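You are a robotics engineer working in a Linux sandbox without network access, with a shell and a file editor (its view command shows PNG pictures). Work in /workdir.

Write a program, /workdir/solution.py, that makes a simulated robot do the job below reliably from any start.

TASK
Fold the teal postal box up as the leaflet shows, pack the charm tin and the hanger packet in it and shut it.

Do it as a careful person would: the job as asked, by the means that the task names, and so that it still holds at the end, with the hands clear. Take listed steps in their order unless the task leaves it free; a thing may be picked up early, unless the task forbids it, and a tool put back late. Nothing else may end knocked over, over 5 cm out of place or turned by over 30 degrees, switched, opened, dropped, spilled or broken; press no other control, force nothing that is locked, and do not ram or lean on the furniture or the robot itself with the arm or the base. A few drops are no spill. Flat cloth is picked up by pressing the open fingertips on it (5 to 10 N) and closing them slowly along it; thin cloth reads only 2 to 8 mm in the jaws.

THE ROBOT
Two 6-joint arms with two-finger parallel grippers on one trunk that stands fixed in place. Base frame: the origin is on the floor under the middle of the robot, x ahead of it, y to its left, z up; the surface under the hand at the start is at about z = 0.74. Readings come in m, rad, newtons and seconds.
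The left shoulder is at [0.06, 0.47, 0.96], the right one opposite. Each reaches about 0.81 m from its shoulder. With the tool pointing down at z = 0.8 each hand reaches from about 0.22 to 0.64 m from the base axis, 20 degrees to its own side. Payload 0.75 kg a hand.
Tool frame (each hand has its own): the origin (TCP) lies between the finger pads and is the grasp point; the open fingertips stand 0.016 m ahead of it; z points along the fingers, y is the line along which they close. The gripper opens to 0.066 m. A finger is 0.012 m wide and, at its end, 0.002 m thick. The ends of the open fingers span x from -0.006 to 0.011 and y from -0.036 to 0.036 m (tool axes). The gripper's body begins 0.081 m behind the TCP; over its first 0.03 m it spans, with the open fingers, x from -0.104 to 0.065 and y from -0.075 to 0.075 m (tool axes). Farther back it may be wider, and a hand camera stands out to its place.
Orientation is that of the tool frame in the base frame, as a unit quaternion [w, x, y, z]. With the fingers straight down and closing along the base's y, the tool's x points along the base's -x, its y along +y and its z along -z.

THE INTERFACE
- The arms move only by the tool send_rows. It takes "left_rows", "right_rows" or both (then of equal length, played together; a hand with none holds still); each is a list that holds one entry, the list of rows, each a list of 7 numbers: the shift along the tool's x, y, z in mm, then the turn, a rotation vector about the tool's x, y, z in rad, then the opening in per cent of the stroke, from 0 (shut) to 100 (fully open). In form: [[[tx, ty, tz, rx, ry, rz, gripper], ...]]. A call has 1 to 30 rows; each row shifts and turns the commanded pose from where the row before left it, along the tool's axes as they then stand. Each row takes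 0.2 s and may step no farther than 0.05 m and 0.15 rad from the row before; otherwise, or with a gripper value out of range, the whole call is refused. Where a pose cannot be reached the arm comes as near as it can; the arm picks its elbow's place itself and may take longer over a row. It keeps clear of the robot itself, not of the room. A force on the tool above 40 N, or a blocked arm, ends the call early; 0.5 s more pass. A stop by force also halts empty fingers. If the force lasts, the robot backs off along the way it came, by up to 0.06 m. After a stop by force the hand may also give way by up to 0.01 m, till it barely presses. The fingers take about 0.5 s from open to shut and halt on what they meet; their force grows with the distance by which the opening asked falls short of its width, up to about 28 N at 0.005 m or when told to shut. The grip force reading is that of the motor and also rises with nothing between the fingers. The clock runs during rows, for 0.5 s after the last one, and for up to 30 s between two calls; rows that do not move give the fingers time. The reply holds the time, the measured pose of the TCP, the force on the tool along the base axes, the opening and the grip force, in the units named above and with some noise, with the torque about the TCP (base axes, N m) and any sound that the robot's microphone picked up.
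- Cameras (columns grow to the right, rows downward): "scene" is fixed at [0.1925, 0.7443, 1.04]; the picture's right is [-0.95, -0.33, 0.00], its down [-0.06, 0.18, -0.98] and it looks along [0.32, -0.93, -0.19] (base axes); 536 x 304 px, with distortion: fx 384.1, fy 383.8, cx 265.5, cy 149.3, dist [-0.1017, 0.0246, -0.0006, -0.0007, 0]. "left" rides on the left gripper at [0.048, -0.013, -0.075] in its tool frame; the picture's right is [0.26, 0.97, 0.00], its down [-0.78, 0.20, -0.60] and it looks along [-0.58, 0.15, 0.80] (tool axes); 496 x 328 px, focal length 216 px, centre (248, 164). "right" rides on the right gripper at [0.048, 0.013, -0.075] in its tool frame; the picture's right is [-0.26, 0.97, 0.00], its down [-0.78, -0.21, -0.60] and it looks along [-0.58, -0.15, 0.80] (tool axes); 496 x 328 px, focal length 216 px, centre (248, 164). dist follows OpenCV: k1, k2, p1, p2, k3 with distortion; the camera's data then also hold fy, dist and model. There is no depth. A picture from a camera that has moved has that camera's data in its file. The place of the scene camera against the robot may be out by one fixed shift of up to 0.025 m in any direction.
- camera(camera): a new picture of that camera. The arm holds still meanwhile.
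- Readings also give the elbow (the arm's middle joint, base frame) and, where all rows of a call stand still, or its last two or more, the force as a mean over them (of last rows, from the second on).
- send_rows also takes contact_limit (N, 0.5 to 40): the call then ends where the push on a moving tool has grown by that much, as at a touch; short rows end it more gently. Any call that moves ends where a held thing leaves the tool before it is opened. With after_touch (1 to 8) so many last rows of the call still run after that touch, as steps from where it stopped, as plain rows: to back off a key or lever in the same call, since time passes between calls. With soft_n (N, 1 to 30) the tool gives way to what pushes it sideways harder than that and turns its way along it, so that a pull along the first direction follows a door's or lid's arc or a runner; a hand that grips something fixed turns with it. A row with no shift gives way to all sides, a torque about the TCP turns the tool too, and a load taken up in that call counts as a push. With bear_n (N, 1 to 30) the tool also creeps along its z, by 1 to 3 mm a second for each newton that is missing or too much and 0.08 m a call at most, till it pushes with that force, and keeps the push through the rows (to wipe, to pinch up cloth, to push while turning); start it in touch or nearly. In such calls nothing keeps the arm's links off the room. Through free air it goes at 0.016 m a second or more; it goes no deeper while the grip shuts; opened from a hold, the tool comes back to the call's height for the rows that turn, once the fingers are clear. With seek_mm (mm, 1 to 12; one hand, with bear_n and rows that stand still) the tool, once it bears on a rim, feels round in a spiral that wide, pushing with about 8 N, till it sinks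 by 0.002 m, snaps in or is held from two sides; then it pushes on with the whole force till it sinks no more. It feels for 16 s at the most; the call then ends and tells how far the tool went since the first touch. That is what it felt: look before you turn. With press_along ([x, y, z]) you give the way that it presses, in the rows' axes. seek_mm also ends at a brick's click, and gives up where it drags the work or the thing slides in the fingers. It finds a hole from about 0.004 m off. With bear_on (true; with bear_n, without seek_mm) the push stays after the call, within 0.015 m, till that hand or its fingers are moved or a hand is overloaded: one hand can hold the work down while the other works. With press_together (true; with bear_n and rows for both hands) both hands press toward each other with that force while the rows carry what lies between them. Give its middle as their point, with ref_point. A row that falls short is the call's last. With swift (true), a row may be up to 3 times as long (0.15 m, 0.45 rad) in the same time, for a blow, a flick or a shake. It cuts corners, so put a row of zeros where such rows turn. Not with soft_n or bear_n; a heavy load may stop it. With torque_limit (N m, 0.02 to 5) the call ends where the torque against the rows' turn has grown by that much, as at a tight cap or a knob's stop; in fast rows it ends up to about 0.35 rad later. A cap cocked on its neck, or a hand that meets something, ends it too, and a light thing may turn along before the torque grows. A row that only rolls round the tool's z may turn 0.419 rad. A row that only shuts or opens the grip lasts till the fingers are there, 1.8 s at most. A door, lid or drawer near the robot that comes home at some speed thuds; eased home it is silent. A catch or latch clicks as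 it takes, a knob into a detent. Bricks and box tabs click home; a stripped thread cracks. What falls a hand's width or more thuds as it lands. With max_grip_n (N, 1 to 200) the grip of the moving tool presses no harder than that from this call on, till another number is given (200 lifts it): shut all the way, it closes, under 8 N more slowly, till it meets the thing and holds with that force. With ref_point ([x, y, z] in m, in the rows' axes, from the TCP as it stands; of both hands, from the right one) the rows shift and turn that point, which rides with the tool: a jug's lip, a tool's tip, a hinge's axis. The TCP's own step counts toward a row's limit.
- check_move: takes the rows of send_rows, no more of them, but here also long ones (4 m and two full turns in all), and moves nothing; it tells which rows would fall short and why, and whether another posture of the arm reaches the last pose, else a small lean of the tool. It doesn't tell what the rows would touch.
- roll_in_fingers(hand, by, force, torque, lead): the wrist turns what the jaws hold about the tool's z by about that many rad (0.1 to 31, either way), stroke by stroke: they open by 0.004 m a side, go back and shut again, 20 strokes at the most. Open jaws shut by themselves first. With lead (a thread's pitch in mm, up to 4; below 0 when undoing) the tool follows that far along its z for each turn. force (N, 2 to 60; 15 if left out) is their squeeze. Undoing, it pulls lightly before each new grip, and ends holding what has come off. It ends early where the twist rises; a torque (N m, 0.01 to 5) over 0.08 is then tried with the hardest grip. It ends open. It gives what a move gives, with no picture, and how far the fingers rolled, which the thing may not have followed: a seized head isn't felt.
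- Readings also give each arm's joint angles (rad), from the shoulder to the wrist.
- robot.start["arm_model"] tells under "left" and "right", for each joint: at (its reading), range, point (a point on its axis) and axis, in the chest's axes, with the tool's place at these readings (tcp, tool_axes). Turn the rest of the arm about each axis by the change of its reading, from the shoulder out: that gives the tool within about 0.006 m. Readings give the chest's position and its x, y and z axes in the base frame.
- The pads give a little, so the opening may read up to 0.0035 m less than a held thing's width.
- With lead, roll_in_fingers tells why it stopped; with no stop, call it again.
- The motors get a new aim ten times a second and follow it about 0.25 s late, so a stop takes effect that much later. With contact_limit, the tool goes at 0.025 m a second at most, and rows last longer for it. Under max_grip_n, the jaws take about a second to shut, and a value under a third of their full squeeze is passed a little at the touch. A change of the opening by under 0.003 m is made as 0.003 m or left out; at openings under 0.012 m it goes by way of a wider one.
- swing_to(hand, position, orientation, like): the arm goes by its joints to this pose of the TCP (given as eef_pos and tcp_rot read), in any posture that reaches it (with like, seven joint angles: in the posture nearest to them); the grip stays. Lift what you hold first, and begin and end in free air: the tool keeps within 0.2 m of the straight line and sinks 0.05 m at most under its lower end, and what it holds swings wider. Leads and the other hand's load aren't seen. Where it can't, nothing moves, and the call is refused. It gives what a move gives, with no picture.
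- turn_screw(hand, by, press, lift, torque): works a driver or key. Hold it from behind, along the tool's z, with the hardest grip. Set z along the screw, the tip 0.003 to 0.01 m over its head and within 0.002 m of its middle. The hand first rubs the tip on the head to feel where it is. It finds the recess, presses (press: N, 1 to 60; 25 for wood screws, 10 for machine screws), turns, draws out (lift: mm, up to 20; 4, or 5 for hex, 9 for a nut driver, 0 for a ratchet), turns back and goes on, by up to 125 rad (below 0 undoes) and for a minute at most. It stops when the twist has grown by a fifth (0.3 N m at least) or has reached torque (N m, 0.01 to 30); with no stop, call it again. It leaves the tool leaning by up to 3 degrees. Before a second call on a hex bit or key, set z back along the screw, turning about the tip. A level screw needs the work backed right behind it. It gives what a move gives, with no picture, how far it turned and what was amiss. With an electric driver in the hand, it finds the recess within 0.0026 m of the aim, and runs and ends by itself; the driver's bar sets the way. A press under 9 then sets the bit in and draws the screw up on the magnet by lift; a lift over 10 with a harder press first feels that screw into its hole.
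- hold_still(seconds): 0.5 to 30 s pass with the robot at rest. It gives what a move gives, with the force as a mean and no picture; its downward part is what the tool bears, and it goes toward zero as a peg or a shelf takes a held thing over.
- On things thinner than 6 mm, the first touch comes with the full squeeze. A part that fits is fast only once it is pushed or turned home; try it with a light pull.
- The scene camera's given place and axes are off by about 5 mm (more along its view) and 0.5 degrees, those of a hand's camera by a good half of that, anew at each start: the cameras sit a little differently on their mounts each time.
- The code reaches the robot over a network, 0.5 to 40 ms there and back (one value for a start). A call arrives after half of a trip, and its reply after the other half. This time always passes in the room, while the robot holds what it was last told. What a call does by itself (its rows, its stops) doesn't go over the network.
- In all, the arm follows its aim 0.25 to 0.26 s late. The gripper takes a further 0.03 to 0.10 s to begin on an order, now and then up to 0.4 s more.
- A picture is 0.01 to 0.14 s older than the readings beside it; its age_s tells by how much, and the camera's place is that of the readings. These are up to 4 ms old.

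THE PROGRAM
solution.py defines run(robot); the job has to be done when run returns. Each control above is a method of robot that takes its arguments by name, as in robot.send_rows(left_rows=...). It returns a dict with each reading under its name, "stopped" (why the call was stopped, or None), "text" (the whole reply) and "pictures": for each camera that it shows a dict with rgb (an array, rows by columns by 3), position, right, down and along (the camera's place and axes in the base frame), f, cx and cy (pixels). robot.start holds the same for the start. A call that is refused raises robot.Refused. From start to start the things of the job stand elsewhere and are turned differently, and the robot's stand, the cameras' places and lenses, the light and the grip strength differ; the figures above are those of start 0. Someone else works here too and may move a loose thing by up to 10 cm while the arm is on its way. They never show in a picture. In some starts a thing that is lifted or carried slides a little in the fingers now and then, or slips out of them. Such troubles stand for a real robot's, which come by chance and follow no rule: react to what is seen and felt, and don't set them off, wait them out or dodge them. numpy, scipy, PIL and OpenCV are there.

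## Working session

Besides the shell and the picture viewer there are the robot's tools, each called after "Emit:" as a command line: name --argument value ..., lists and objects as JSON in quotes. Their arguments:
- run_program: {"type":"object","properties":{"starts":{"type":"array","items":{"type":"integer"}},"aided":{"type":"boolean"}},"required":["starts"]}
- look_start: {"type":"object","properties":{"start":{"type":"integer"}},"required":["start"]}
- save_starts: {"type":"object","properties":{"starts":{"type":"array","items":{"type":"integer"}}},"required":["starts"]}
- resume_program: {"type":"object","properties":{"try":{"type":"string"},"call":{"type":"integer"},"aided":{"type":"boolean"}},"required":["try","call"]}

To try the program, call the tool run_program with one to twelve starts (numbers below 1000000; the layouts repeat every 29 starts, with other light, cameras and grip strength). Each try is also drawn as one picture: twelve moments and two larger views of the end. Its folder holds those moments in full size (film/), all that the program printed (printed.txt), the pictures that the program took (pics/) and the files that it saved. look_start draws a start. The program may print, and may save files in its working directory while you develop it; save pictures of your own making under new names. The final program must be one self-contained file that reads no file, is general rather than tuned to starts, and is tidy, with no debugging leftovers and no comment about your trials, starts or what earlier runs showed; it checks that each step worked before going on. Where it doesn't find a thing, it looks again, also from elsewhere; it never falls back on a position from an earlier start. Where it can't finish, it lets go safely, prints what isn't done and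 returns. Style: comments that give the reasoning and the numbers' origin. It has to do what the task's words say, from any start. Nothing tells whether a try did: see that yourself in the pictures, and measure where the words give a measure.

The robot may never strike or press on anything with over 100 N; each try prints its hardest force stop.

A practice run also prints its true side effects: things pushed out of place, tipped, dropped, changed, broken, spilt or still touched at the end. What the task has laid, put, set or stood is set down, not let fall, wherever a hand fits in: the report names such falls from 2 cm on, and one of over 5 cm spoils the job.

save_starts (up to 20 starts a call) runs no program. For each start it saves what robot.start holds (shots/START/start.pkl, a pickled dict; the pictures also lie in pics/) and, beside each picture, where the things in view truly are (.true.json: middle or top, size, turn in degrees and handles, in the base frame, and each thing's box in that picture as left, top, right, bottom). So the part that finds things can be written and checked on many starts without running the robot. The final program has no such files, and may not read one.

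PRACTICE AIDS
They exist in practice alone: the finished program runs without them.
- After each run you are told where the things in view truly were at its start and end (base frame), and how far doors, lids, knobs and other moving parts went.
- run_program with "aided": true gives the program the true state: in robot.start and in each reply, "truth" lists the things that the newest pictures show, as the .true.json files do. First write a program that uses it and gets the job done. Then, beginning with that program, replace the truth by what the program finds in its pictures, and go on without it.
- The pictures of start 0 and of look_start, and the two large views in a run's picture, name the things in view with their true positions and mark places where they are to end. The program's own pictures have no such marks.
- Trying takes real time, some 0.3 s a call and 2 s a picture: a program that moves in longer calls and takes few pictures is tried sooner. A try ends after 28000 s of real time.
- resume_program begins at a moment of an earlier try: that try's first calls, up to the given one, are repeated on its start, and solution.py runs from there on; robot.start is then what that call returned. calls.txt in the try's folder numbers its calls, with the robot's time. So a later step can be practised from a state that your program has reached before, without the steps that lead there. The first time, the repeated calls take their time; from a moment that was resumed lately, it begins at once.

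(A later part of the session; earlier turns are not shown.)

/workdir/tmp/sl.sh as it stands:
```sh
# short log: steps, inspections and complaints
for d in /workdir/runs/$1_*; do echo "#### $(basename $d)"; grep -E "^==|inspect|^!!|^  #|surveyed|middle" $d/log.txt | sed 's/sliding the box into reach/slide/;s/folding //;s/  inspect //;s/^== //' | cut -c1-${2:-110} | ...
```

Emit:
run_program --starts '[0,7,16,22]' --aided true

```text
start 0: the program ran to its end; ended at 1217 s after 769 calls; force stops 0; side effects: none; picture: runs/096_start0/film.png
truly, at the start (base frame, m): teal postal box middle [0.457, -0.03, 0.741], turned 107.0 degrees; charm tin middle [0.567, 0.22, 0.748], turned -77.0 degrees; teal postal box inside top [0.455, -0.03, 0.743], turned 107.0 degrees; hanger packet middle [0.418, -0.231, 0.748], turned -94.0 degrees; teal postal box right back ear middle [0.359, 0.041, 0.741], turned to 0.0 degrees (shut 90.0, open 0.0); teal postal box right lid wing middle [0.294, 0.011, 0.741], turned to 0.0 degrees (shut 90.0, open 0.0); teal postal box right side middle [0.429, 0.062, 0.741], turned to 0.0 degrees (shut 90.0, open 0.0); teal postal box left lid wing middle [0.343, -0.154, 0.741], turned to 0.0 degrees (shut 90.0, open 0.0); teal postal box lid middle [0.321, -0.071, 0.741], turned to -0.0 degrees (shut 90.0, open 0.0); teal postal box lid flap middle [0.259, -0.089, 0.741], turned to 0.0 degrees (shut 90.0, open 0.0); teal postal box left back ear middle [0.415, -0.143, 0.741], turned to 0.0 degrees (shut 90.0, open 0.0); teal postal box right front ear middle [0.501, 0.084, 0.741], turned to -0.0 degrees (shut 90.0, open 0.0); teal postal box back wall middle [0.386, -0.051, 0.741], turned to -0.0 degrees (shut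 90.0, open 0.0); teal postal box left side middle [0.485, -0.122, 0.741], turned to 0.0 degrees (shut 90.0, open 0.0); teal postal box front wall middle [0.528, -0.009, 0.741], turned to -0.0 degrees (shut 90.0, open 0.0); teal postal box wall top middle [0.55, -0.002, 0.741], turned to -0.0 degrees (shut 90.0, open 0.0)
truly, at the end (base frame, m): teal postal box inside top [0.381, 0.078, 0.743], turned -179.0 degrees; teal postal box wall top middle [0.38, 0.131, 0.781], turned to 89.5 degrees (shut 90.0, open 0.0); teal postal box front wall middle [0.38, 0.134, 0.761], turned to 89.2 degrees (shut 90.0, open 0.0); teal postal box inner wall middle [0.38, 0.127, 0.761], turned to 89.5 degrees (shut 90.0, open 0.0); teal postal box lid flap middle [0.38, 0.123, 0.759], turned to 82.8 degrees (shut 90.0, open 0.0); teal postal box back wall middle [0.382, 0.025, 0.761], turned to 87.1 degrees (shut 90.0, open 0.0); teal postal box lid middle [0.381, 0.073, 0.777], turned to 96.5 degrees (shut 90.0, open 0.0); teal postal box right side middle [0.305, 0.078, 0.761], turned to 90.2 degrees (shut 90.0, open 0.0); teal postal box left side middle [0.457, 0.082, 0.761], turned to 90.2 degrees (shut 90.0, open 0.0); box leaflet middle [0.773, 0.052, 0.873], turned -83.0 degrees
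truly, parts that move: teal postal box right back ear turns from 90 (shut) to 0 (open) degrees: 0 at the start, -76 to 152.2 on the way, 89.3 at the end; teal postal box right lid wing turns from 90 (shut) to 0 (open) degrees: 0 at the start, 0 to 171.1 on the way, 101.7 at the end; teal postal box right side turns from 90 (shut) to 0 (open) degrees: 0 at the start, 0 to 159.6 on the way, 90.2 at the end; teal postal box left lid wing turns from 90 (shut) to 0 (open) degrees: 0 at the start, -0.1 to 172 on the way, 102.1 at the end; teal postal box lid turns from 90 (shut) to 0 (open) degrees: -0 at the start, -0 to 96.7 on the way, 96.5 at the end; teal postal box lid flap turns from 90 (shut) to 0 (open) degrees: 0 at the start, 0 to 118.4 on the way, 82.8 at the end; teal postal box left back ear turns from 90 (shut) to 0 (open) degrees: 0 at the start, -73.6 to 152.2 on the way, 89.3 at the end; teal postal box right front ear turns from 90 (shut) to 0 (open) degrees: -0 at the start, -76 to 153 on the way, 89.5 at the end
DONE

start 7: the program ran to its end; ended at 1021 s after 658 calls; force stops 0; side effects: none; picture: runs/096_start7/film.png
truly, at the start (base frame, m): teal postal box middle [0.367, -0.003, 0.741], turned -138.0 degrees; charm tin middle [0.548, 0.265, 0.748], turned 93.0 degrees; teal postal box inside top [0.368, -0.004, 0.743], turned -138.0 degrees; hanger packet middle [0.375, -0.245, 0.748], turned 167.0 degrees; teal postal box right lid wing middle [0.4, -0.168, 0.741], turned to 0.0 degrees (shut 90.0, open 0.0); teal postal box lid flap middle [0.505, -0.156, 0.741], turned to 0.0 degrees (shut 90.0, open 0.0); teal postal box right back ear middle [0.345, -0.121, 0.741], turned to 0.0 degrees (shut 90.0, open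 0.0); teal postal box lid middle [0.462, -0.108, 0.741], turned to -0.0 degrees (shut 90.0, open 0.0); teal postal box back wall middle [0.416, -0.058, 0.741], turned to -0.0 degrees (shut 90.0, open 0.0); teal postal box right side middle [0.296, -0.067, 0.741], turned to 0.0 degrees (shut 90.0, open 0.0); teal postal box left lid wing middle [0.528, -0.052, 0.741], turned to 0.0 degrees (shut 90.0, open 0.0); teal postal box left back ear middle [0.487, 0.007, 0.741], turned to 0.0 degrees (shut 90.0, open 0.0); teal postal box right front ear middle [0.246, -0.012, 0.741], turned to -0.0 degrees (shut 90.0, open 0.0); box leaflet middle [0.732, -0.099, 0.873], turned -85.0 degrees; teal postal box left side middle [0.438, 0.062, 0.741], turned to 0.0 degrees (shut 90.0, open 0.0); glass cabochon middle [0.4, -0.5, 0.758], turned -90.0 degrees
truly, at the end (base frame, m): teal postal box middle [0.355, 0.066, 0.742], turned 178.0 degrees; charm tin middle [0.548, 0.265, 0.748], turned 93.0 degrees; teal postal box inside top [0.355, 0.064, 0.743], turned 178.0 degrees; hanger packet middle [0.544, -0.254, 0.748], turned 180.0 degrees; teal postal box wall top middle [0.357, 0.117, 0.781], turned to 78.7 degrees (shut 90.0, open 0.0); teal postal box right side middle [0.279, 0.068, 0.761], turned to 90.3 degrees (shut 90.0, open 0.0); teal postal box inner wall middle [0.356, 0.113, 0.763], turned to 100.0 degrees (shut 90.0, open 0.0); teal postal box front wall middle [0.357, 0.12, 0.761], turned to 89.4 degrees (shut 90.0, open 0.0); teal postal box right back ear middle [0.299, 0.017, 0.761], turned to 88.8 degrees (shut 90.0, open 0.0); teal postal box lid flap middle [0.348, -0.138, 0.763], turned to 0.7 degrees (shut 90.0, open 0.0); teal postal box right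 lid wing middle [0.264, -0.075, 0.751], turned to 0.1 degrees (shut 90.0, open 0.0); teal postal box lid middle [0.35, -0.076, 0.751], turned to 11.2 degrees (shut 90.0, open 0.0); teal postal box left side middle [0.431, 0.063, 0.761], turned to 90.2 degrees (shut 90.0, open 0.0); teal postal box left back ear middle [0.407, 0.013, 0.761], turned to 88.9 degrees (shut 90.0, open 0.0); teal postal box back wall middle [0.352, -0.008, 0.742], turned to -0.8 degrees (shut 90.0, open 0.0); teal postal box left lid wing middle [0.436, -0.081, 0.751], turned to 0.1 degrees (shut 90.0, open 0.0)
truly, parts that move: teal postal box right lid wing turns from 90 (shut) to 0 (open) degrees: 0 at the start, 0 to 0.1 on the way, 0.1 at the end; teal postal box lid flap turns from 90 (shut) to 0 (open) degrees: 0 at the start, 0 to 4.6 on the way, 0.7 at the end; teal postal box right back ear turns from 90 (shut) to 0 (open) degrees: 0 at the start, -76.4 to 152.9 on the way, 88.8 at the end; teal postal box lid turns from 90 (shut) to 0 (open) degrees: -0 at the start, -0 to 34.7 on the way, 11.2 at the end; teal postal box back wall turns from 90 (shut) to 0 (open) degrees: -0 at the start, -1.9 to 7.2 on the way, -0.8 at the end; teal postal box right side turns from 90 (shut) to 0 (open) degrees: 0 at the start, 0 to 159.8 on the way, 90.3 at the end; teal postal box left lid wing turns from 90 (shut) to 0 (open) degrees: 0 at the start, 0 to 0.1 on the way, 0.1 at the end; teal postal box left back ear turns from 90 (shut) to 0 (open) degrees: 0 at the start, -73.1 to 151.4 on the way, 88.9 at the end
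folding a wing: a panel doesn't give way
UNFINISHED folding a wing

start 16: the program ran to its end; ended at 1697 s after 1136 calls; force stops 1, the hardest at 40 N; side effects: none; picture: runs/096_start16/film.png
truly, at the start (base frame, m): teal postal box middle [0.429, -0.033, 0.741], turned -19.0 degrees; charm tin middle [0.423, 0.239, 0.748], turned 85.0 degrees; teal postal box inside top [0.429, -0.032, 0.743], turned -19.0 degrees; hanger packet middle [0.356, -0.368, 0.748], turned 169.0 degrees; teal postal box left back ear middle [0.362, 0.067, 0.741], turned to 0.0 degrees (shut 90.0, open 0.0); teal postal box left lid wing middle [0.395, 0.131, 0.741], turned to 0.0 degrees (shut 90.0, open 0.0); teal postal box left side middle [0.338, -0.002, 0.741], turned to 0.0 degrees (shut 90.0, open 0.0); teal postal box back wall middle [0.453, 0.037, 0.741], turned to -0.0 degrees (shut 90.0, open 0.0); teal postal box lid middle [0.475, 0.101, 0.741], turned to -0.0 degrees (shut 90.0, open 0.0); teal postal box lid flap middle [0.496, 0.162, 0.741], turned to 0.0 degrees (shut 90.0, open 0.0); teal postal box left front ear middle [0.314, -0.073, 0.741], turned to -0.0 degrees (shut 90.0, open 0.0); teal postal box inner wall middle [0.39, -0.146, 0.741], turned to 0.0 degrees (shut 90.0, open 0.0); teal postal box wall top middle [0.397, -0.125, 0.741], turned to -0.0 degrees (shut 90.0, open 0.0); teal postal box front wall middle [0.405, -0.103, 0.741], turned to -0.0 degrees (shut 90.0, open 0.0); teal postal box right lid wing middle [0.557, 0.076, 0.741], turned to 0.0 degrees (shut 90.0, open 0.0); teal postal box right back ear middle [0.543, 0.005, 0.741], turned to 0.0 degrees (shut 90.0, open 0.0)
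truly, at the end (base frame, m): teal postal box middle [0.386, -0.056, 0.741], turned 2.0 degrees; charm tin middle [0.351, -0.056, 0.751], turned 84.0 degrees; teal postal box inside top [0.386, -0.054, 0.743], turned 2.0 degrees; hanger packet middle [0.419, -0.054, 0.751], turned -178.0 degrees; teal postal box lid flap middle [0.385, -0.008, 0.881], turned to -4.0 degrees (shut 90.0, open 0.0); teal postal box left lid wing middle [0.315, -0.008, 0.818], turned to 101.7 degrees (shut 90.0, open 0.0); teal postal box lid middle [0.384, 0.009, 0.82], turned to 53.7 degrees (shut 90.0, open 0.0); teal postal box right lid wing middle [0.454, -0.003, 0.818], turned to 101.6 degrees (shut 90.0, open 0.0); teal postal box wall top middle [0.388, -0.107, 0.781], turned to 89.9 degrees (shut 90.0, open 0.0); teal postal box left back ear middle [0.331, -0.007, 0.76], turned to 88.5 degrees (shut 90.0, open 0.0); teal postal box back wall middle [0.384, 0.01, 0.757], turned to 52.1 degrees (shut 90.0, open 0.0); teal postal box front wall middle [0.388, -0.11, 0.761], turned to 89.2 degrees (shut 90.0, open 0.0); teal postal box inner wall middle [0.388, -0.103, 0.761], turned to 89.0 degrees (shut 90.0, open 0.0); teal postal box left side middle [0.31, -0.059, 0.761], turned to 91.0 degrees (shut 90.0, open 0.0); teal postal box right back ear middle [0.438, -0.003, 0.761], turned to 88.8 degrees (shut 90.0, open 0.0); teal postal box right side middle [0.462, -0.054, 0.761], turned to 90.6 degrees (shut 90.0, open 0.0)
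truly, parts that move: teal postal box left back ear turns from 90 (shut) to 0 (open) degrees: 0 at the start, -73.6 to 152.8 on the way, 88.5 at the end; teal postal box left lid wing turns from 90 (shut) to 0 (open) degrees: 0 at the start, 0 to 172 on the way, 101.7 at the end; teal postal box left side turns from 90 (shut) to 0 (open) degrees: 0 at the start, 0 to 158.9 on the way, 91 at the end; teal postal box back wall turns from 90 (shut) to 0 (open) degrees: -0 at the start, -0.9 to 90.7 on the way, 52.1 at the end; teal postal box lid turns from 90 (shut) to 0 (open) degrees: -0 at the start, -0 to 91.7 on the way, 53.7 at the end; teal postal box lid flap turns from 90 (shut) to 0 (open) degrees: 0 at the start, -27.9 to 120 on the way, -4 at the end; teal postal box left front ear turns from 90 (shut) to 0 (open) degrees: -0 at the start, -73.6 to 152.7 on the way, 89.5 at the end; teal postal box inner wall turns from 90 (shut) to 0 (open) degrees: 0 at the start, 0 to 108.7 on the way, 89 at the end
folding a side: the finger has slipped off the card's edge
folding a side: the finger has slipped off the card's edge
folding a side: the finger has slipped off the card's edge
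packing: the hanger packet has been moved
folding the lid shut: stopped in row 2 (left hand): the force on the tool passed its limit at 40 N (the readings are from after the stop); the commanded pose is now the measured one
UNFINISHED folding the lid shut

start 22: the program ran to its end; ended at 1276 s after 822 calls; force stops 0; side effects: none; picture: runs/096_start22/film.png
truly, at the start (base frame, m): teal postal box middle [0.414, -0.064, 0.741], turned -114.0 degrees; charm tin middle [0.417, 0.157, 0.748], turned 85.0 degrees; teal postal box inside top [0.415, -0.065, 0.743], turned -114.0 degrees; hanger packet middle [0.432, -0.276, 0.748], turned 74.0 degrees; teal postal box right back ear middle [0.441, -0.181, 0.741], turned to 0.0 degrees (shut 90.0, open 0.0); teal postal box right lid wing middle [0.51, -0.202, 0.741], turned to 0.0 degrees (shut 90.0, open 0.0); teal postal box right side middle [0.374, -0.152, 0.741], turned to 0.0 degrees (shut 90.0, open 0.0); teal postal box left front ear middle [0.385, 0.054, 0.741], turned to -0.0 degrees (shut 90.0, open 0.0); teal postal box back wall middle [0.481, -0.094, 0.741], turned to -0.0 degrees (shut 90.0, open 0.0); teal postal box lid middle [0.543, -0.123, 0.741], turned to -0.0 degrees (shut 90.0, open 0.0); teal postal box right front ear middle [0.306, -0.12, 0.741], turned to -0.0 degrees (shut 90.0, open 0.0); teal postal box inner wall middle [0.305, -0.015, 0.741], turned to 0.0 degrees (shut 90.0, open 0.0); teal postal box wall top middle [0.326, -0.024, 0.741], turned to -0.0 degrees (shut 90.0, open 0.0); teal postal box front wall middle [0.347, -0.033, 0.741], turned to -0.0 degrees (shut 90.0, open 0.0); teal postal box left side middle [0.454, 0.024, 0.741],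 turned to 0.0 degrees (shut 90.0, open 0.0); teal postal box lid flap middle [0.602, -0.149, 0.741], turned to 0.0 degrees (shut 90.0, open 0.0)
truly, at the end (base frame, m): teal postal box inside top [0.39, 0.077, 0.743], turned -179.0 degrees; teal postal box wall top middle [0.39, 0.129, 0.781], turned to 87.9 degrees (shut 90.0, open 0.0); teal postal box front wall middle [0.39, 0.133, 0.761], turned to 89.2 degrees (shut 90.0, open 0.0); teal postal box back wall middle [0.391, 0.023, 0.761], turned to 87.1 degrees (shut 90.0, open 0.0); teal postal box inner wall middle [0.39, 0.126, 0.762], turned to 91.1 degrees (shut 90.0, open 0.0); teal postal box lid middle [0.39, 0.071, 0.777], turned to 96.7 degrees (shut 90.0, open 0.0); teal postal box right side middle [0.314, 0.077, 0.761], turned to 91.9 degrees (shut 90.0, open 0.0); teal postal box left side middle [0.466, 0.079, 0.761], turned to 91.4 degrees (shut 90.0, open 0.0); box leaflet middle [0.789, -0.03, 0.873], turned -89.0 degrees
truly, parts that move: teal postal box right back ear turns from 90 (shut) to 0 (open) degrees: 0 at the start, -76.7 to 152.4 on the way, 89.4 at the end; teal postal box right lid wing turns from 90 (shut) to 0 (open) degrees: 0 at the start, 0 to 171.2 on the way, 100.7 at the end; teal postal box right side turns from 90 (shut) to 0 (open) degrees: 0 at the start, 0 to 159.9 on the way, 91.9 at the end; teal postal box left front ear turns from 90 (shut) to 0 (open) degrees: -0 at the start, -68.3 to 152.2 on the way, 89.5 at the end; teal postal box back wall turns from 90 (shut) to 0 (open) degrees: -0 at the start, -2.4 to 90.6 on the way, 87.1 at the end; teal postal box lid turns from 90 (shut) to 0 (open) degrees: -0 at the start, -0 to 96.8 on the way, 96.7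 at the end; teal postal box right front ear turns from 90 (shut) to 0 (open) degrees: -0 at the start, -76.7 to 152.1 on the way, 89.5 at the end; teal postal box inner wall turns from 90 (shut) to 0 (open) degrees: 0 at the start, 0 to 110.2 on the way, 91.1 at the end
packing: the charm tin isn't in the fingers
DONE
```

```bash
cd /workdir; ls; ls src; wc -l src/*.py; sh tmp/sl.sh 096 170
```

```text
mk.sh
pics
runs
shots
show.py
solution.py
src
start0
tmp
a_base.py
b_model.py
c_see.py
c_state.py
c_table.py
d_rig.py
e_room.py
f_work.py
g_fold.py
h_shift.py
i_look.py
i_pack.py
j_job.py
z_dev.py
   111 src/a_base.py
   208 src/b_model.py
   290 src/c_see.py
    71 src/c_state.py
   159 src/c_table.py
   257 src/d_rig.py
    43 src/e_room.py
   185 src/f_work.py
   432 src/g_fold.py
   100 src/h_shift.py
   135 src/i_look.py
   150 src/i_pack.py
    91 src/j_job.py
   146 src/z_dev.py
  2378 total
#### 096_start0

surveyed (0.4587 -0.0337 106.3)  0.87 | true (0.4570 -0.0300 107.0)  [9, 8, 9, 9, 9, 9, 9, 10, 8, 8, 7, 8, 7, 7, 8, 8, 8, 10, 8, 9, 7, 8, 8, 8, 8]
middle 0.0 flip -1
the lid #49
slide #49
moving the hanger packet aside #49 -> #69 (0.457 -0.030 107)  | m0.86 [ 1.3 -4. ] -0.8  -> #98 (0.369 0.017 165)  | m0.88 [ 1.6 -3.3] -0.9 
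slide #98 -> #123 (0.348 0.005 180)  | m0.91 [ 1.  -2.6] -0.8  -> #146 (0.344 0.012 180) lid=14  | m0.92 [ 1.7 -3.6] -0.5 
a side #146 -> #183 (0.343 0.008 179) sideR=1 bearR=1 sideL=95 fearL=-38 bearL=-42  | m0.86 [ 1.5 -3.3] -0.6 bearL~-28
a side #183
slide #183 -> #197 (0.414 0.004 180)  | m0.89 [ 2.3 -4.6] -0.5 bearL~-28 -> #230 (0.418 0.001 179) sideR=95 fearR=-43 bearR=-43  | m0.79 [ 2.1 -4.5] -0.6 bearL~-28
an ear #230
slide #230
moving the hanger packet aside #230 -> #252  | m0.79 [ 2.2 -4.5] -0.4 bearL~-28 -> #266 (0.383 0.004 -180)  | m0.78 [ 2.1 -4.6] -0.1 bearL~-28 -> #289 (0.380 -0.001 -180) sideL=89 fearL=88  | m0.79 [ 1.  -4.2] 0.1 bearL~-29
an ear #289 -> #314 (0.375 -0.007 -179) sideR=90 fearR=90  | m0.83 [ 2.6 -3.7] -0.7 bearL~-29
an ear #314 -> #337 (0.374 -0.003 -178) bearL=89  | m0.83 [ 1.5 -4.3] -0.9 
an ear #337 -> #362 (0.369 0.002 -178) bearR=87  | m0.90 [ 2.2 -4. ] 0.0 
the front wall #362 -> #391 (0.365 -0.006 -177) front=51 top=1 inner=1  | m0.85 [ 1.4 -4.1] -0.9 
the inner wall #391
  #436 ['heard: click, click'] -> #446 (0.363 -0.005 -177) front=89 top=80 inner=99  | m0.84 [ 2.3 -3.7] -0.6 
a wing #446
slide #446 -> #458 (0.360 0.065 -179)  | m0.88 [ 2.9 -4.8] -0.6  -> #503 (0.356 0.067 -177) wingL=103  | m0.84 [ 3.1 -4.3] -0.6 wingL~108
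a wing #503
slide #503 -> #516 (0.392 0.064 -179)  | m0.84 [ 3. -5.] -0.7 wingL~109 -> #566 (0.404 0.071 176) lid=12 wingR=102  | m0.76 [ 2.9 -4.4] -0.2 wingL~109
the flap #566
slide #566 -> #580 (0.383 0.064 180)  | m0.76 [ 2.6 -4.3] -0.7 wingL~110 -> #626 (0.380 0.069 -179) flap=69  | m0.78 [ 2.4 -4.5] -0.2 wingL~109
the back wall #626 -> #658 (0.378 0.073 -179) back=20 lid=24  | m0.80 [ 3. -5.] -0.7 flap~74 wingL~109
packing #658 -> #681  | m0.76 [ 2.9 -5.4] -0.8 wingL~109
packing #681 -> #704  | m0.77 [ 2.9 -5.1] -0.8 wingL~108
packing #704 -> #721  | m0.78 [ 2.8 -5. ] -0.7 flap~74 bearR~92 wingL~108
the lid shut #721 -> #769 (0.381 0.080 -179) top=90 inner=90 back=87 lid=96 flap=83 bearR=89  | m0.87 [ 2.2 -3.6] 0.3 top~80 inner~99 lid~90 wingL~108
!! DONE
#### 096_start16

surveyed (0.4356 -0.0353 340.8)  0.90 | true (0.4290 -0.0330 -19.0)  [9, 9, 9, 9, 9, 9, 9, 9, 9, 9, 7, 8, 7, 7, 7, 8, 9, 9, 8, 8, 9, 9, 8, 9, 9]
middle 0.0 flip 1
the lid #49
slide #49
moving the charm tin aside #49 -> #70 (0.429 -0.033 -19)  | m0.95 [ 5.9 -2.1] -0.2  -> #96 (0.342 0.007 -4)  | m0.92 [ 5.7 -1.5] -0.2 
slide #96 -> #120 (0.342 -0.001 0)  | m0.92 [ 5.9 -2.1] 0.4  -> #147 (0.338 -0.009 0) lid=8  | m0.93 [ 5.8 -1.5] 0.5 
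a side #147
!! a side: the finger has slipped off the card's edge -> #176 (0.325 0.008 -2) lid=9  | m0.87 [ 6.3 -2. ] 0.2 
a side #176
slide #176 -> #199 (0.344 0.001 0)  | m0.94 [ 5.4 -0.8] -0.5 
!! a side: the finger has slipped off the card's edge -> #229 (0.331 0.018 -2)  | m0.91 [ 6.5 -2. ] -0.2 
a side #229
slide #229 -> #253 (0.343 0.002 0)  | m0.93 [ 6.1 -1.6] -0.4 
!! a side: the finger has slipped off the card's edge -> #281 (0.330 0.019 -2)  | m0.90 [ 6.7 -1.4] 0.2 
a side #281
slide #281 -> #304 (0.344 0.000 -1)  | m0.93 [ 5.9 -1.8] 0.3  -> #340 (0.339 0.004 0) sideR=94 fearR=-38 bearR=-41 bearL=1  | m0.84 [ 6.7 -1.5] 0.3 
a side #340
slide #340 -> #356 (0.410 0.000 1)  | m0.88 [ 7.4 -1.7] -0.7  -> #393 (0.417 0.004 2) sideL=95 fearL=-41 bearL=-42  | m0.77 [ 7.2 -1.6] -0.4 
an ear #393
slide #393 -> #408 (0.378 -0.001 0)  | m0.79 [ 6.3 -1.8] 0.1  -> #431 (0.375 0.004 0) sideR=90 fearR=89  | m0.77 [ 7.  -1.7] 0.1 
an ear #431 -> #458 (0.371 0.010 0) sideL=90 fearL=90  | m0.86 [ 7.5 -1.8] -0.3 
an ear #458 -> #483 (0.368 0.005 0) bearR=89  | m0.88 [ 7.  -1.1] -0.4 
an ear #483 -> #509 (0.364 0.000 0) bearL=89  | m0.88 [ 6.4 -1.6] -0.4 
the front wall #509 -> #539 (0.359 0.008 0) front=51 top=5 inner=1  | m0.86 [ 7.1 -1.1] -0.4 
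the inner wall #539
  #587 ['heard: click, click'] -> #594 (0.357 0.009 -1) front=89 top=79 inner=100 sideR=91 sideL=91  | m0.87 [ 6.3 -0. ] -0.3 
a wing #594
slide #594 -> #608 (0.354 -0.059 0)  | m0.88 [ 5.9 -0.4] -0.3  -> #654 (0.349 -0.064 -1) lid=8 wingR=103  | m0.81 [5.9 0.1] -0.2 
a wing #654
slide #654 -> #668 (0.389 -0.057 0)  | m0.83 [ 6.1 -0.6] -0.2 wingR~110 -> #713 (0.400 -0.065 4) wingL=75  | m0.82 [ 5.8 -1.1] -0.2 wingR~109 wingL~80
a wing #713 -> #758 (0.398 -0.066 4) wingL=103  | m0.78 [ 5.5 -0.9] -0.7 wingR~108
the flap #758 -> #809 (0.394 -0.070 2) flap=70  | m0.77 [ 6.3 -1.6] -0.2 wingR~110
the back wall #809 -> #844 (0.392 -0.074 2) back=26 lid=15  | m0.78 [ 5.4 -0.8] -0.1 back~20 lid~24 wingR~108
packing #844 -> #869  | m0.77 [5.9 0.2] -0.2 back~21 lid~23 wingR~108
packing #869
!! packing: the hanger packet has been moved -> #881  | m0.77 [ 6.3 -0.2] -0.2 lid~21
packing #881 -> #905  | m0.76 [ 5.9 -0.4] -0.2 lid~21 wingR~107
the lid shut #905 -> #963 (0.390 -0.080 1) top=87 inner=92 back=52 lid=52 flap=26  | m0.75 [ 5.9 -1.8] 0.1 top~80 inner~99 back~62 lid~36 flap~53
the lid shut #963
  #1002 ['stopped in row 2 (left hand): the force on the tool passed its limit at 40 N (the readings are from after the stop); the commanded pose is now the mea']
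!! the lid shut: stopped in row 2 (left hand): the force on the tool passed its limit at 40 N (the readings are from after the stop); the commanded pose is now the measur -> #1012 (0.403 -0.073 2) top=90 inner=88 flap=35  | m0.70 [ 5.6 -0.4] -0.5 top~80 inner~99
the lid shut #1012 -> #1066 (0.407 -0.071 3) flap=9  | m0.77 [ 5.9 -0.6] 0.1 top~80 inner~99 flap~20
the lid shut #1066
slide #1066 -> #1082 (0.382 -0.064 -1)  | m0.79 [5.7 0.4] 0.3 top~80 inner~99 flap~20 -> #1136 (0.386 -0.056 2) lid=54 flap=-4 wingR=102  | m0.76 [6.1 0.1] -0.1 top~80 inner~99 flap~11
!! UNFINISHED the lid shut
#### 096_start22

surveyed (0.4135 -0.0655 245.5)  0.92 | true (0.4140 -0.0640 -114.0)  [9, 9, 9, 9, 9, 9, 9, 9, 9, 8, 9, 9, 9, 8, 7, 9, 8, 9, 9, 9, 8, 7, 8, 8, 8]
middle 0.0 flip -1
the lid #49
slide #49
moving the charm tin aside #49 -> #71 (0.414 -0.064 -114)  | m0.94 [-1.  -1.5] -0.4 
moving the hanger packet aside #71 -> #94  | m0.93 [-0.9 -1.4] -0.4  -> #122 (0.339 -0.007 -175)  | m0.94 [-0.8 -1.8] -0.5 
slide #122 -> #144 (0.353 0.003 -177)  | m0.96 [-0.5 -2. ] -0.1  -> #170 (0.351 0.010 -177) lid=14  | m0.89 [-1.2 -2. ] 0.0 
a side #170 -> #206 (0.348 0.007 -177) lid=13 sideR=1 bearR=1 sideL=94 fearL=-38 bearL=-41  | m0.84 [-0.6 -1.2] -0.6 
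a side #206
slide #206 -> #220 (0.419 -0.001 -180)  | m0.88 [-0.4 -0.8] 0.1  -> #256 (0.421 -0.005 180) sideR=95 fearR=-44 bearR=-44  | m0.78 [-0.5 -1.4] -0.4 
an ear #256
slide #256 -> #272 (0.386 0.001 -180)  | m0.80 [-0.5 -1.6] 0.0  -> #297 (0.384 -0.003 179) sideL=89 fearL=89  | m0.83 [-0.1 -1.9] 0.2 
an ear #297 -> #324 (0.379 -0.008 179) sideR=90 fearR=89  | m0.86 [-0.5 -1.5] -0.0 
an ear #324 -> #347 (0.377 -0.003 180) bearL=89  | m0.85 [ 0.1 -1.6] -0.4 
an ear #347 -> #373 (0.373 0.003 -180) bearR=89  | m0.89 [-0.  -2.2] 0.0 
the front wall #373 -> #404 (0.370 -0.005 -180) front=51 top=1 inner=1  | m0.90 [-0.3 -2.2] 0.3 
the inner wall #404
  #451 ['heard: click, click'] -> #460 (0.367 -0.002 -179) front=89 top=79 inner=99 sideR=92 sideL=91  | m0.77 [-0.7 -2.7] 0.3 
a wing #460
slide #460
moving the charm tin aside #460 -> #482  | m0.77 [-0.7 -3.1] 0.3  -> #496 (0.364 0.063 -180)  | m0.81 [-0.  -1.9] 0.2  -> #539 (0.360 0.068 -179) wingL=103  | m0.84 [-0.  -1.7] 0.2 
a wing #539
slide #539 -> #553 (0.395 0.062 180)  | m0.80 [ 0.6 -2.2] -0.2  -> #602 (0.399 0.067 178) wingR=102  | m0.81 [-0.2 -1.8] -0.0 wingL~109
the flap #602 -> #647 (0.393 0.073 -180) flap=69  | m0.76 [ 0.  -2.5] 0.2 wingL~108
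the back wall #647 -> #685 (0.390 0.077 -180) back=18 lid=27  | m0.69 [-0.3 -1.5] 0.0 back~23 lid~20 wingL~109
packing #685
  #696 ['stopped in row 13 (left hand): the held thing left the tool; the commanded pose is now the measured one']
!! packing: the charm tin isn't in the fingers -> #707  | m0.68 [ 0.2 -2.2] 0.0 wingL~108
packing #707 -> #743  | m0.70 [-0.2 -2.5] 0.0 wingL~108
packing #743 -> #770  | m0.70 [-0.2 -2.2] 0.1 wingL~108
the lid shut #770 -> #822 top=88 inner=91 back=87 lid=97 flap=83 wingR=101  | m0.90 [0.3 0.6] -0.6 top~80 inner~99
!! DONE
#### 096_start7

surveyed (0.3696 -0.0015 222.5)  0.94 | true (0.3670 -0.0030 -138.0)  [9, 9, 10, 9, 9, 9, 10, 9, 9, 9, 10, 9, 9, 10, 9, 9, 8, 9, 9, 8, 9, 8, 8, 9, 8]
middle 0.0 flip -1
the lid #49
slide #49
moving the hanger packet aside #49 -> #69 (0.367 -0.003 -138)  | m0.95 [2.5 1.9] 0.5  -> #94 (0.360 -0.013 -169)  | m0.96 [2.4 1.7] -0.0 
slide #94 -> #118 (0.341 -0.003 -180)  | m0.95 [2.1 1.8] 0.4  -> #141 (0.337 0.003 -179) lid=12  | m0.93 [2.4 2.2] -0.0 
a side #141 -> #177 (0.334 0.001 -180) sideR=1 bearR=1 sideL=94 fearL=-39 bearL=-41  | m0.90 [2.5 1.8] 0.6 
a side #177
slide #177 -> #191 (0.416 -0.004 180)  | m0.90 [2.9 3. ] 0.2  -> #225 (0.421 -0.006 180) sideR=95 fearR=-44 bearR=-44  | m0.84 [2.3 2.3] -0.2 bearL~-36
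an ear #225
slide #225
moving the hanger packet aside #225 -> #246  | m0.84 [2.4 2.4] -0.2 bearL~-36 -> #261 (0.382 -0.002 180) sideR=94  | m0.88 [2.4 1.9] -0.1  -> #284 (0.380 -0.006 179) sideL=90 fearL=90  | m0.86 [2.8 2.4] 0.5 bearL~-36
an ear #284 -> #311 (0.377 -0.010 180) sideR=90 fearR=90  | m0.87 [3.2 2.4] 0.2 bearL~-36
an ear #311 -> #336 (0.375 -0.006 -180) bearL=89  | m0.89 [2.8 1.5] 0.4 
an ear #336 -> #362 (0.369 -0.002 -179) bearR=89  | m0.90 [3.2 2.1] -0.1 
the front wall #362 -> #390 (0.365 -0.009 -179) front=51 top=6 inner=1  | m0.94 [3.3 2. ] 0.0 
the inner wall #390
  #424 ['stopped in row 1 (left hand): the held thing left the tool; the commanded pose is now the measured one']
  #435 ['heard: click, click'] -> #443 (0.364 -0.007 -179) front=89 top=79 inner=100  | m0.92 [2.7 1.2] 0.5 flap~6
a wing #443
slide #443 -> #459 (0.358 0.057 -180)  | m0.90 [2.6 1. ] 0.2 flap~7
!! a wing: a panel doesn't give way -> #482 (0.354 0.072 179)  | m0.92 [2.6 1.4] 0.6 flap~7
a wing #482 -> #537 (0.351 0.074 180)  | m0.92 [2.8 1. ] -0.0 flap~5
a wing #537
slide #537 -> #551 (0.358 0.058 179)  | m0.92 [3.4 0.9] 0.6 flap~7 -> #606 (0.357 0.061 178)  | m0.91 [2.2 1.5] 0.4 flap~6
a wing #606 -> #658 (0.355 0.066 178)  | m0.91 [2.2 1. ] 0.3 flap~6
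!! UNFINISHED a wing
```

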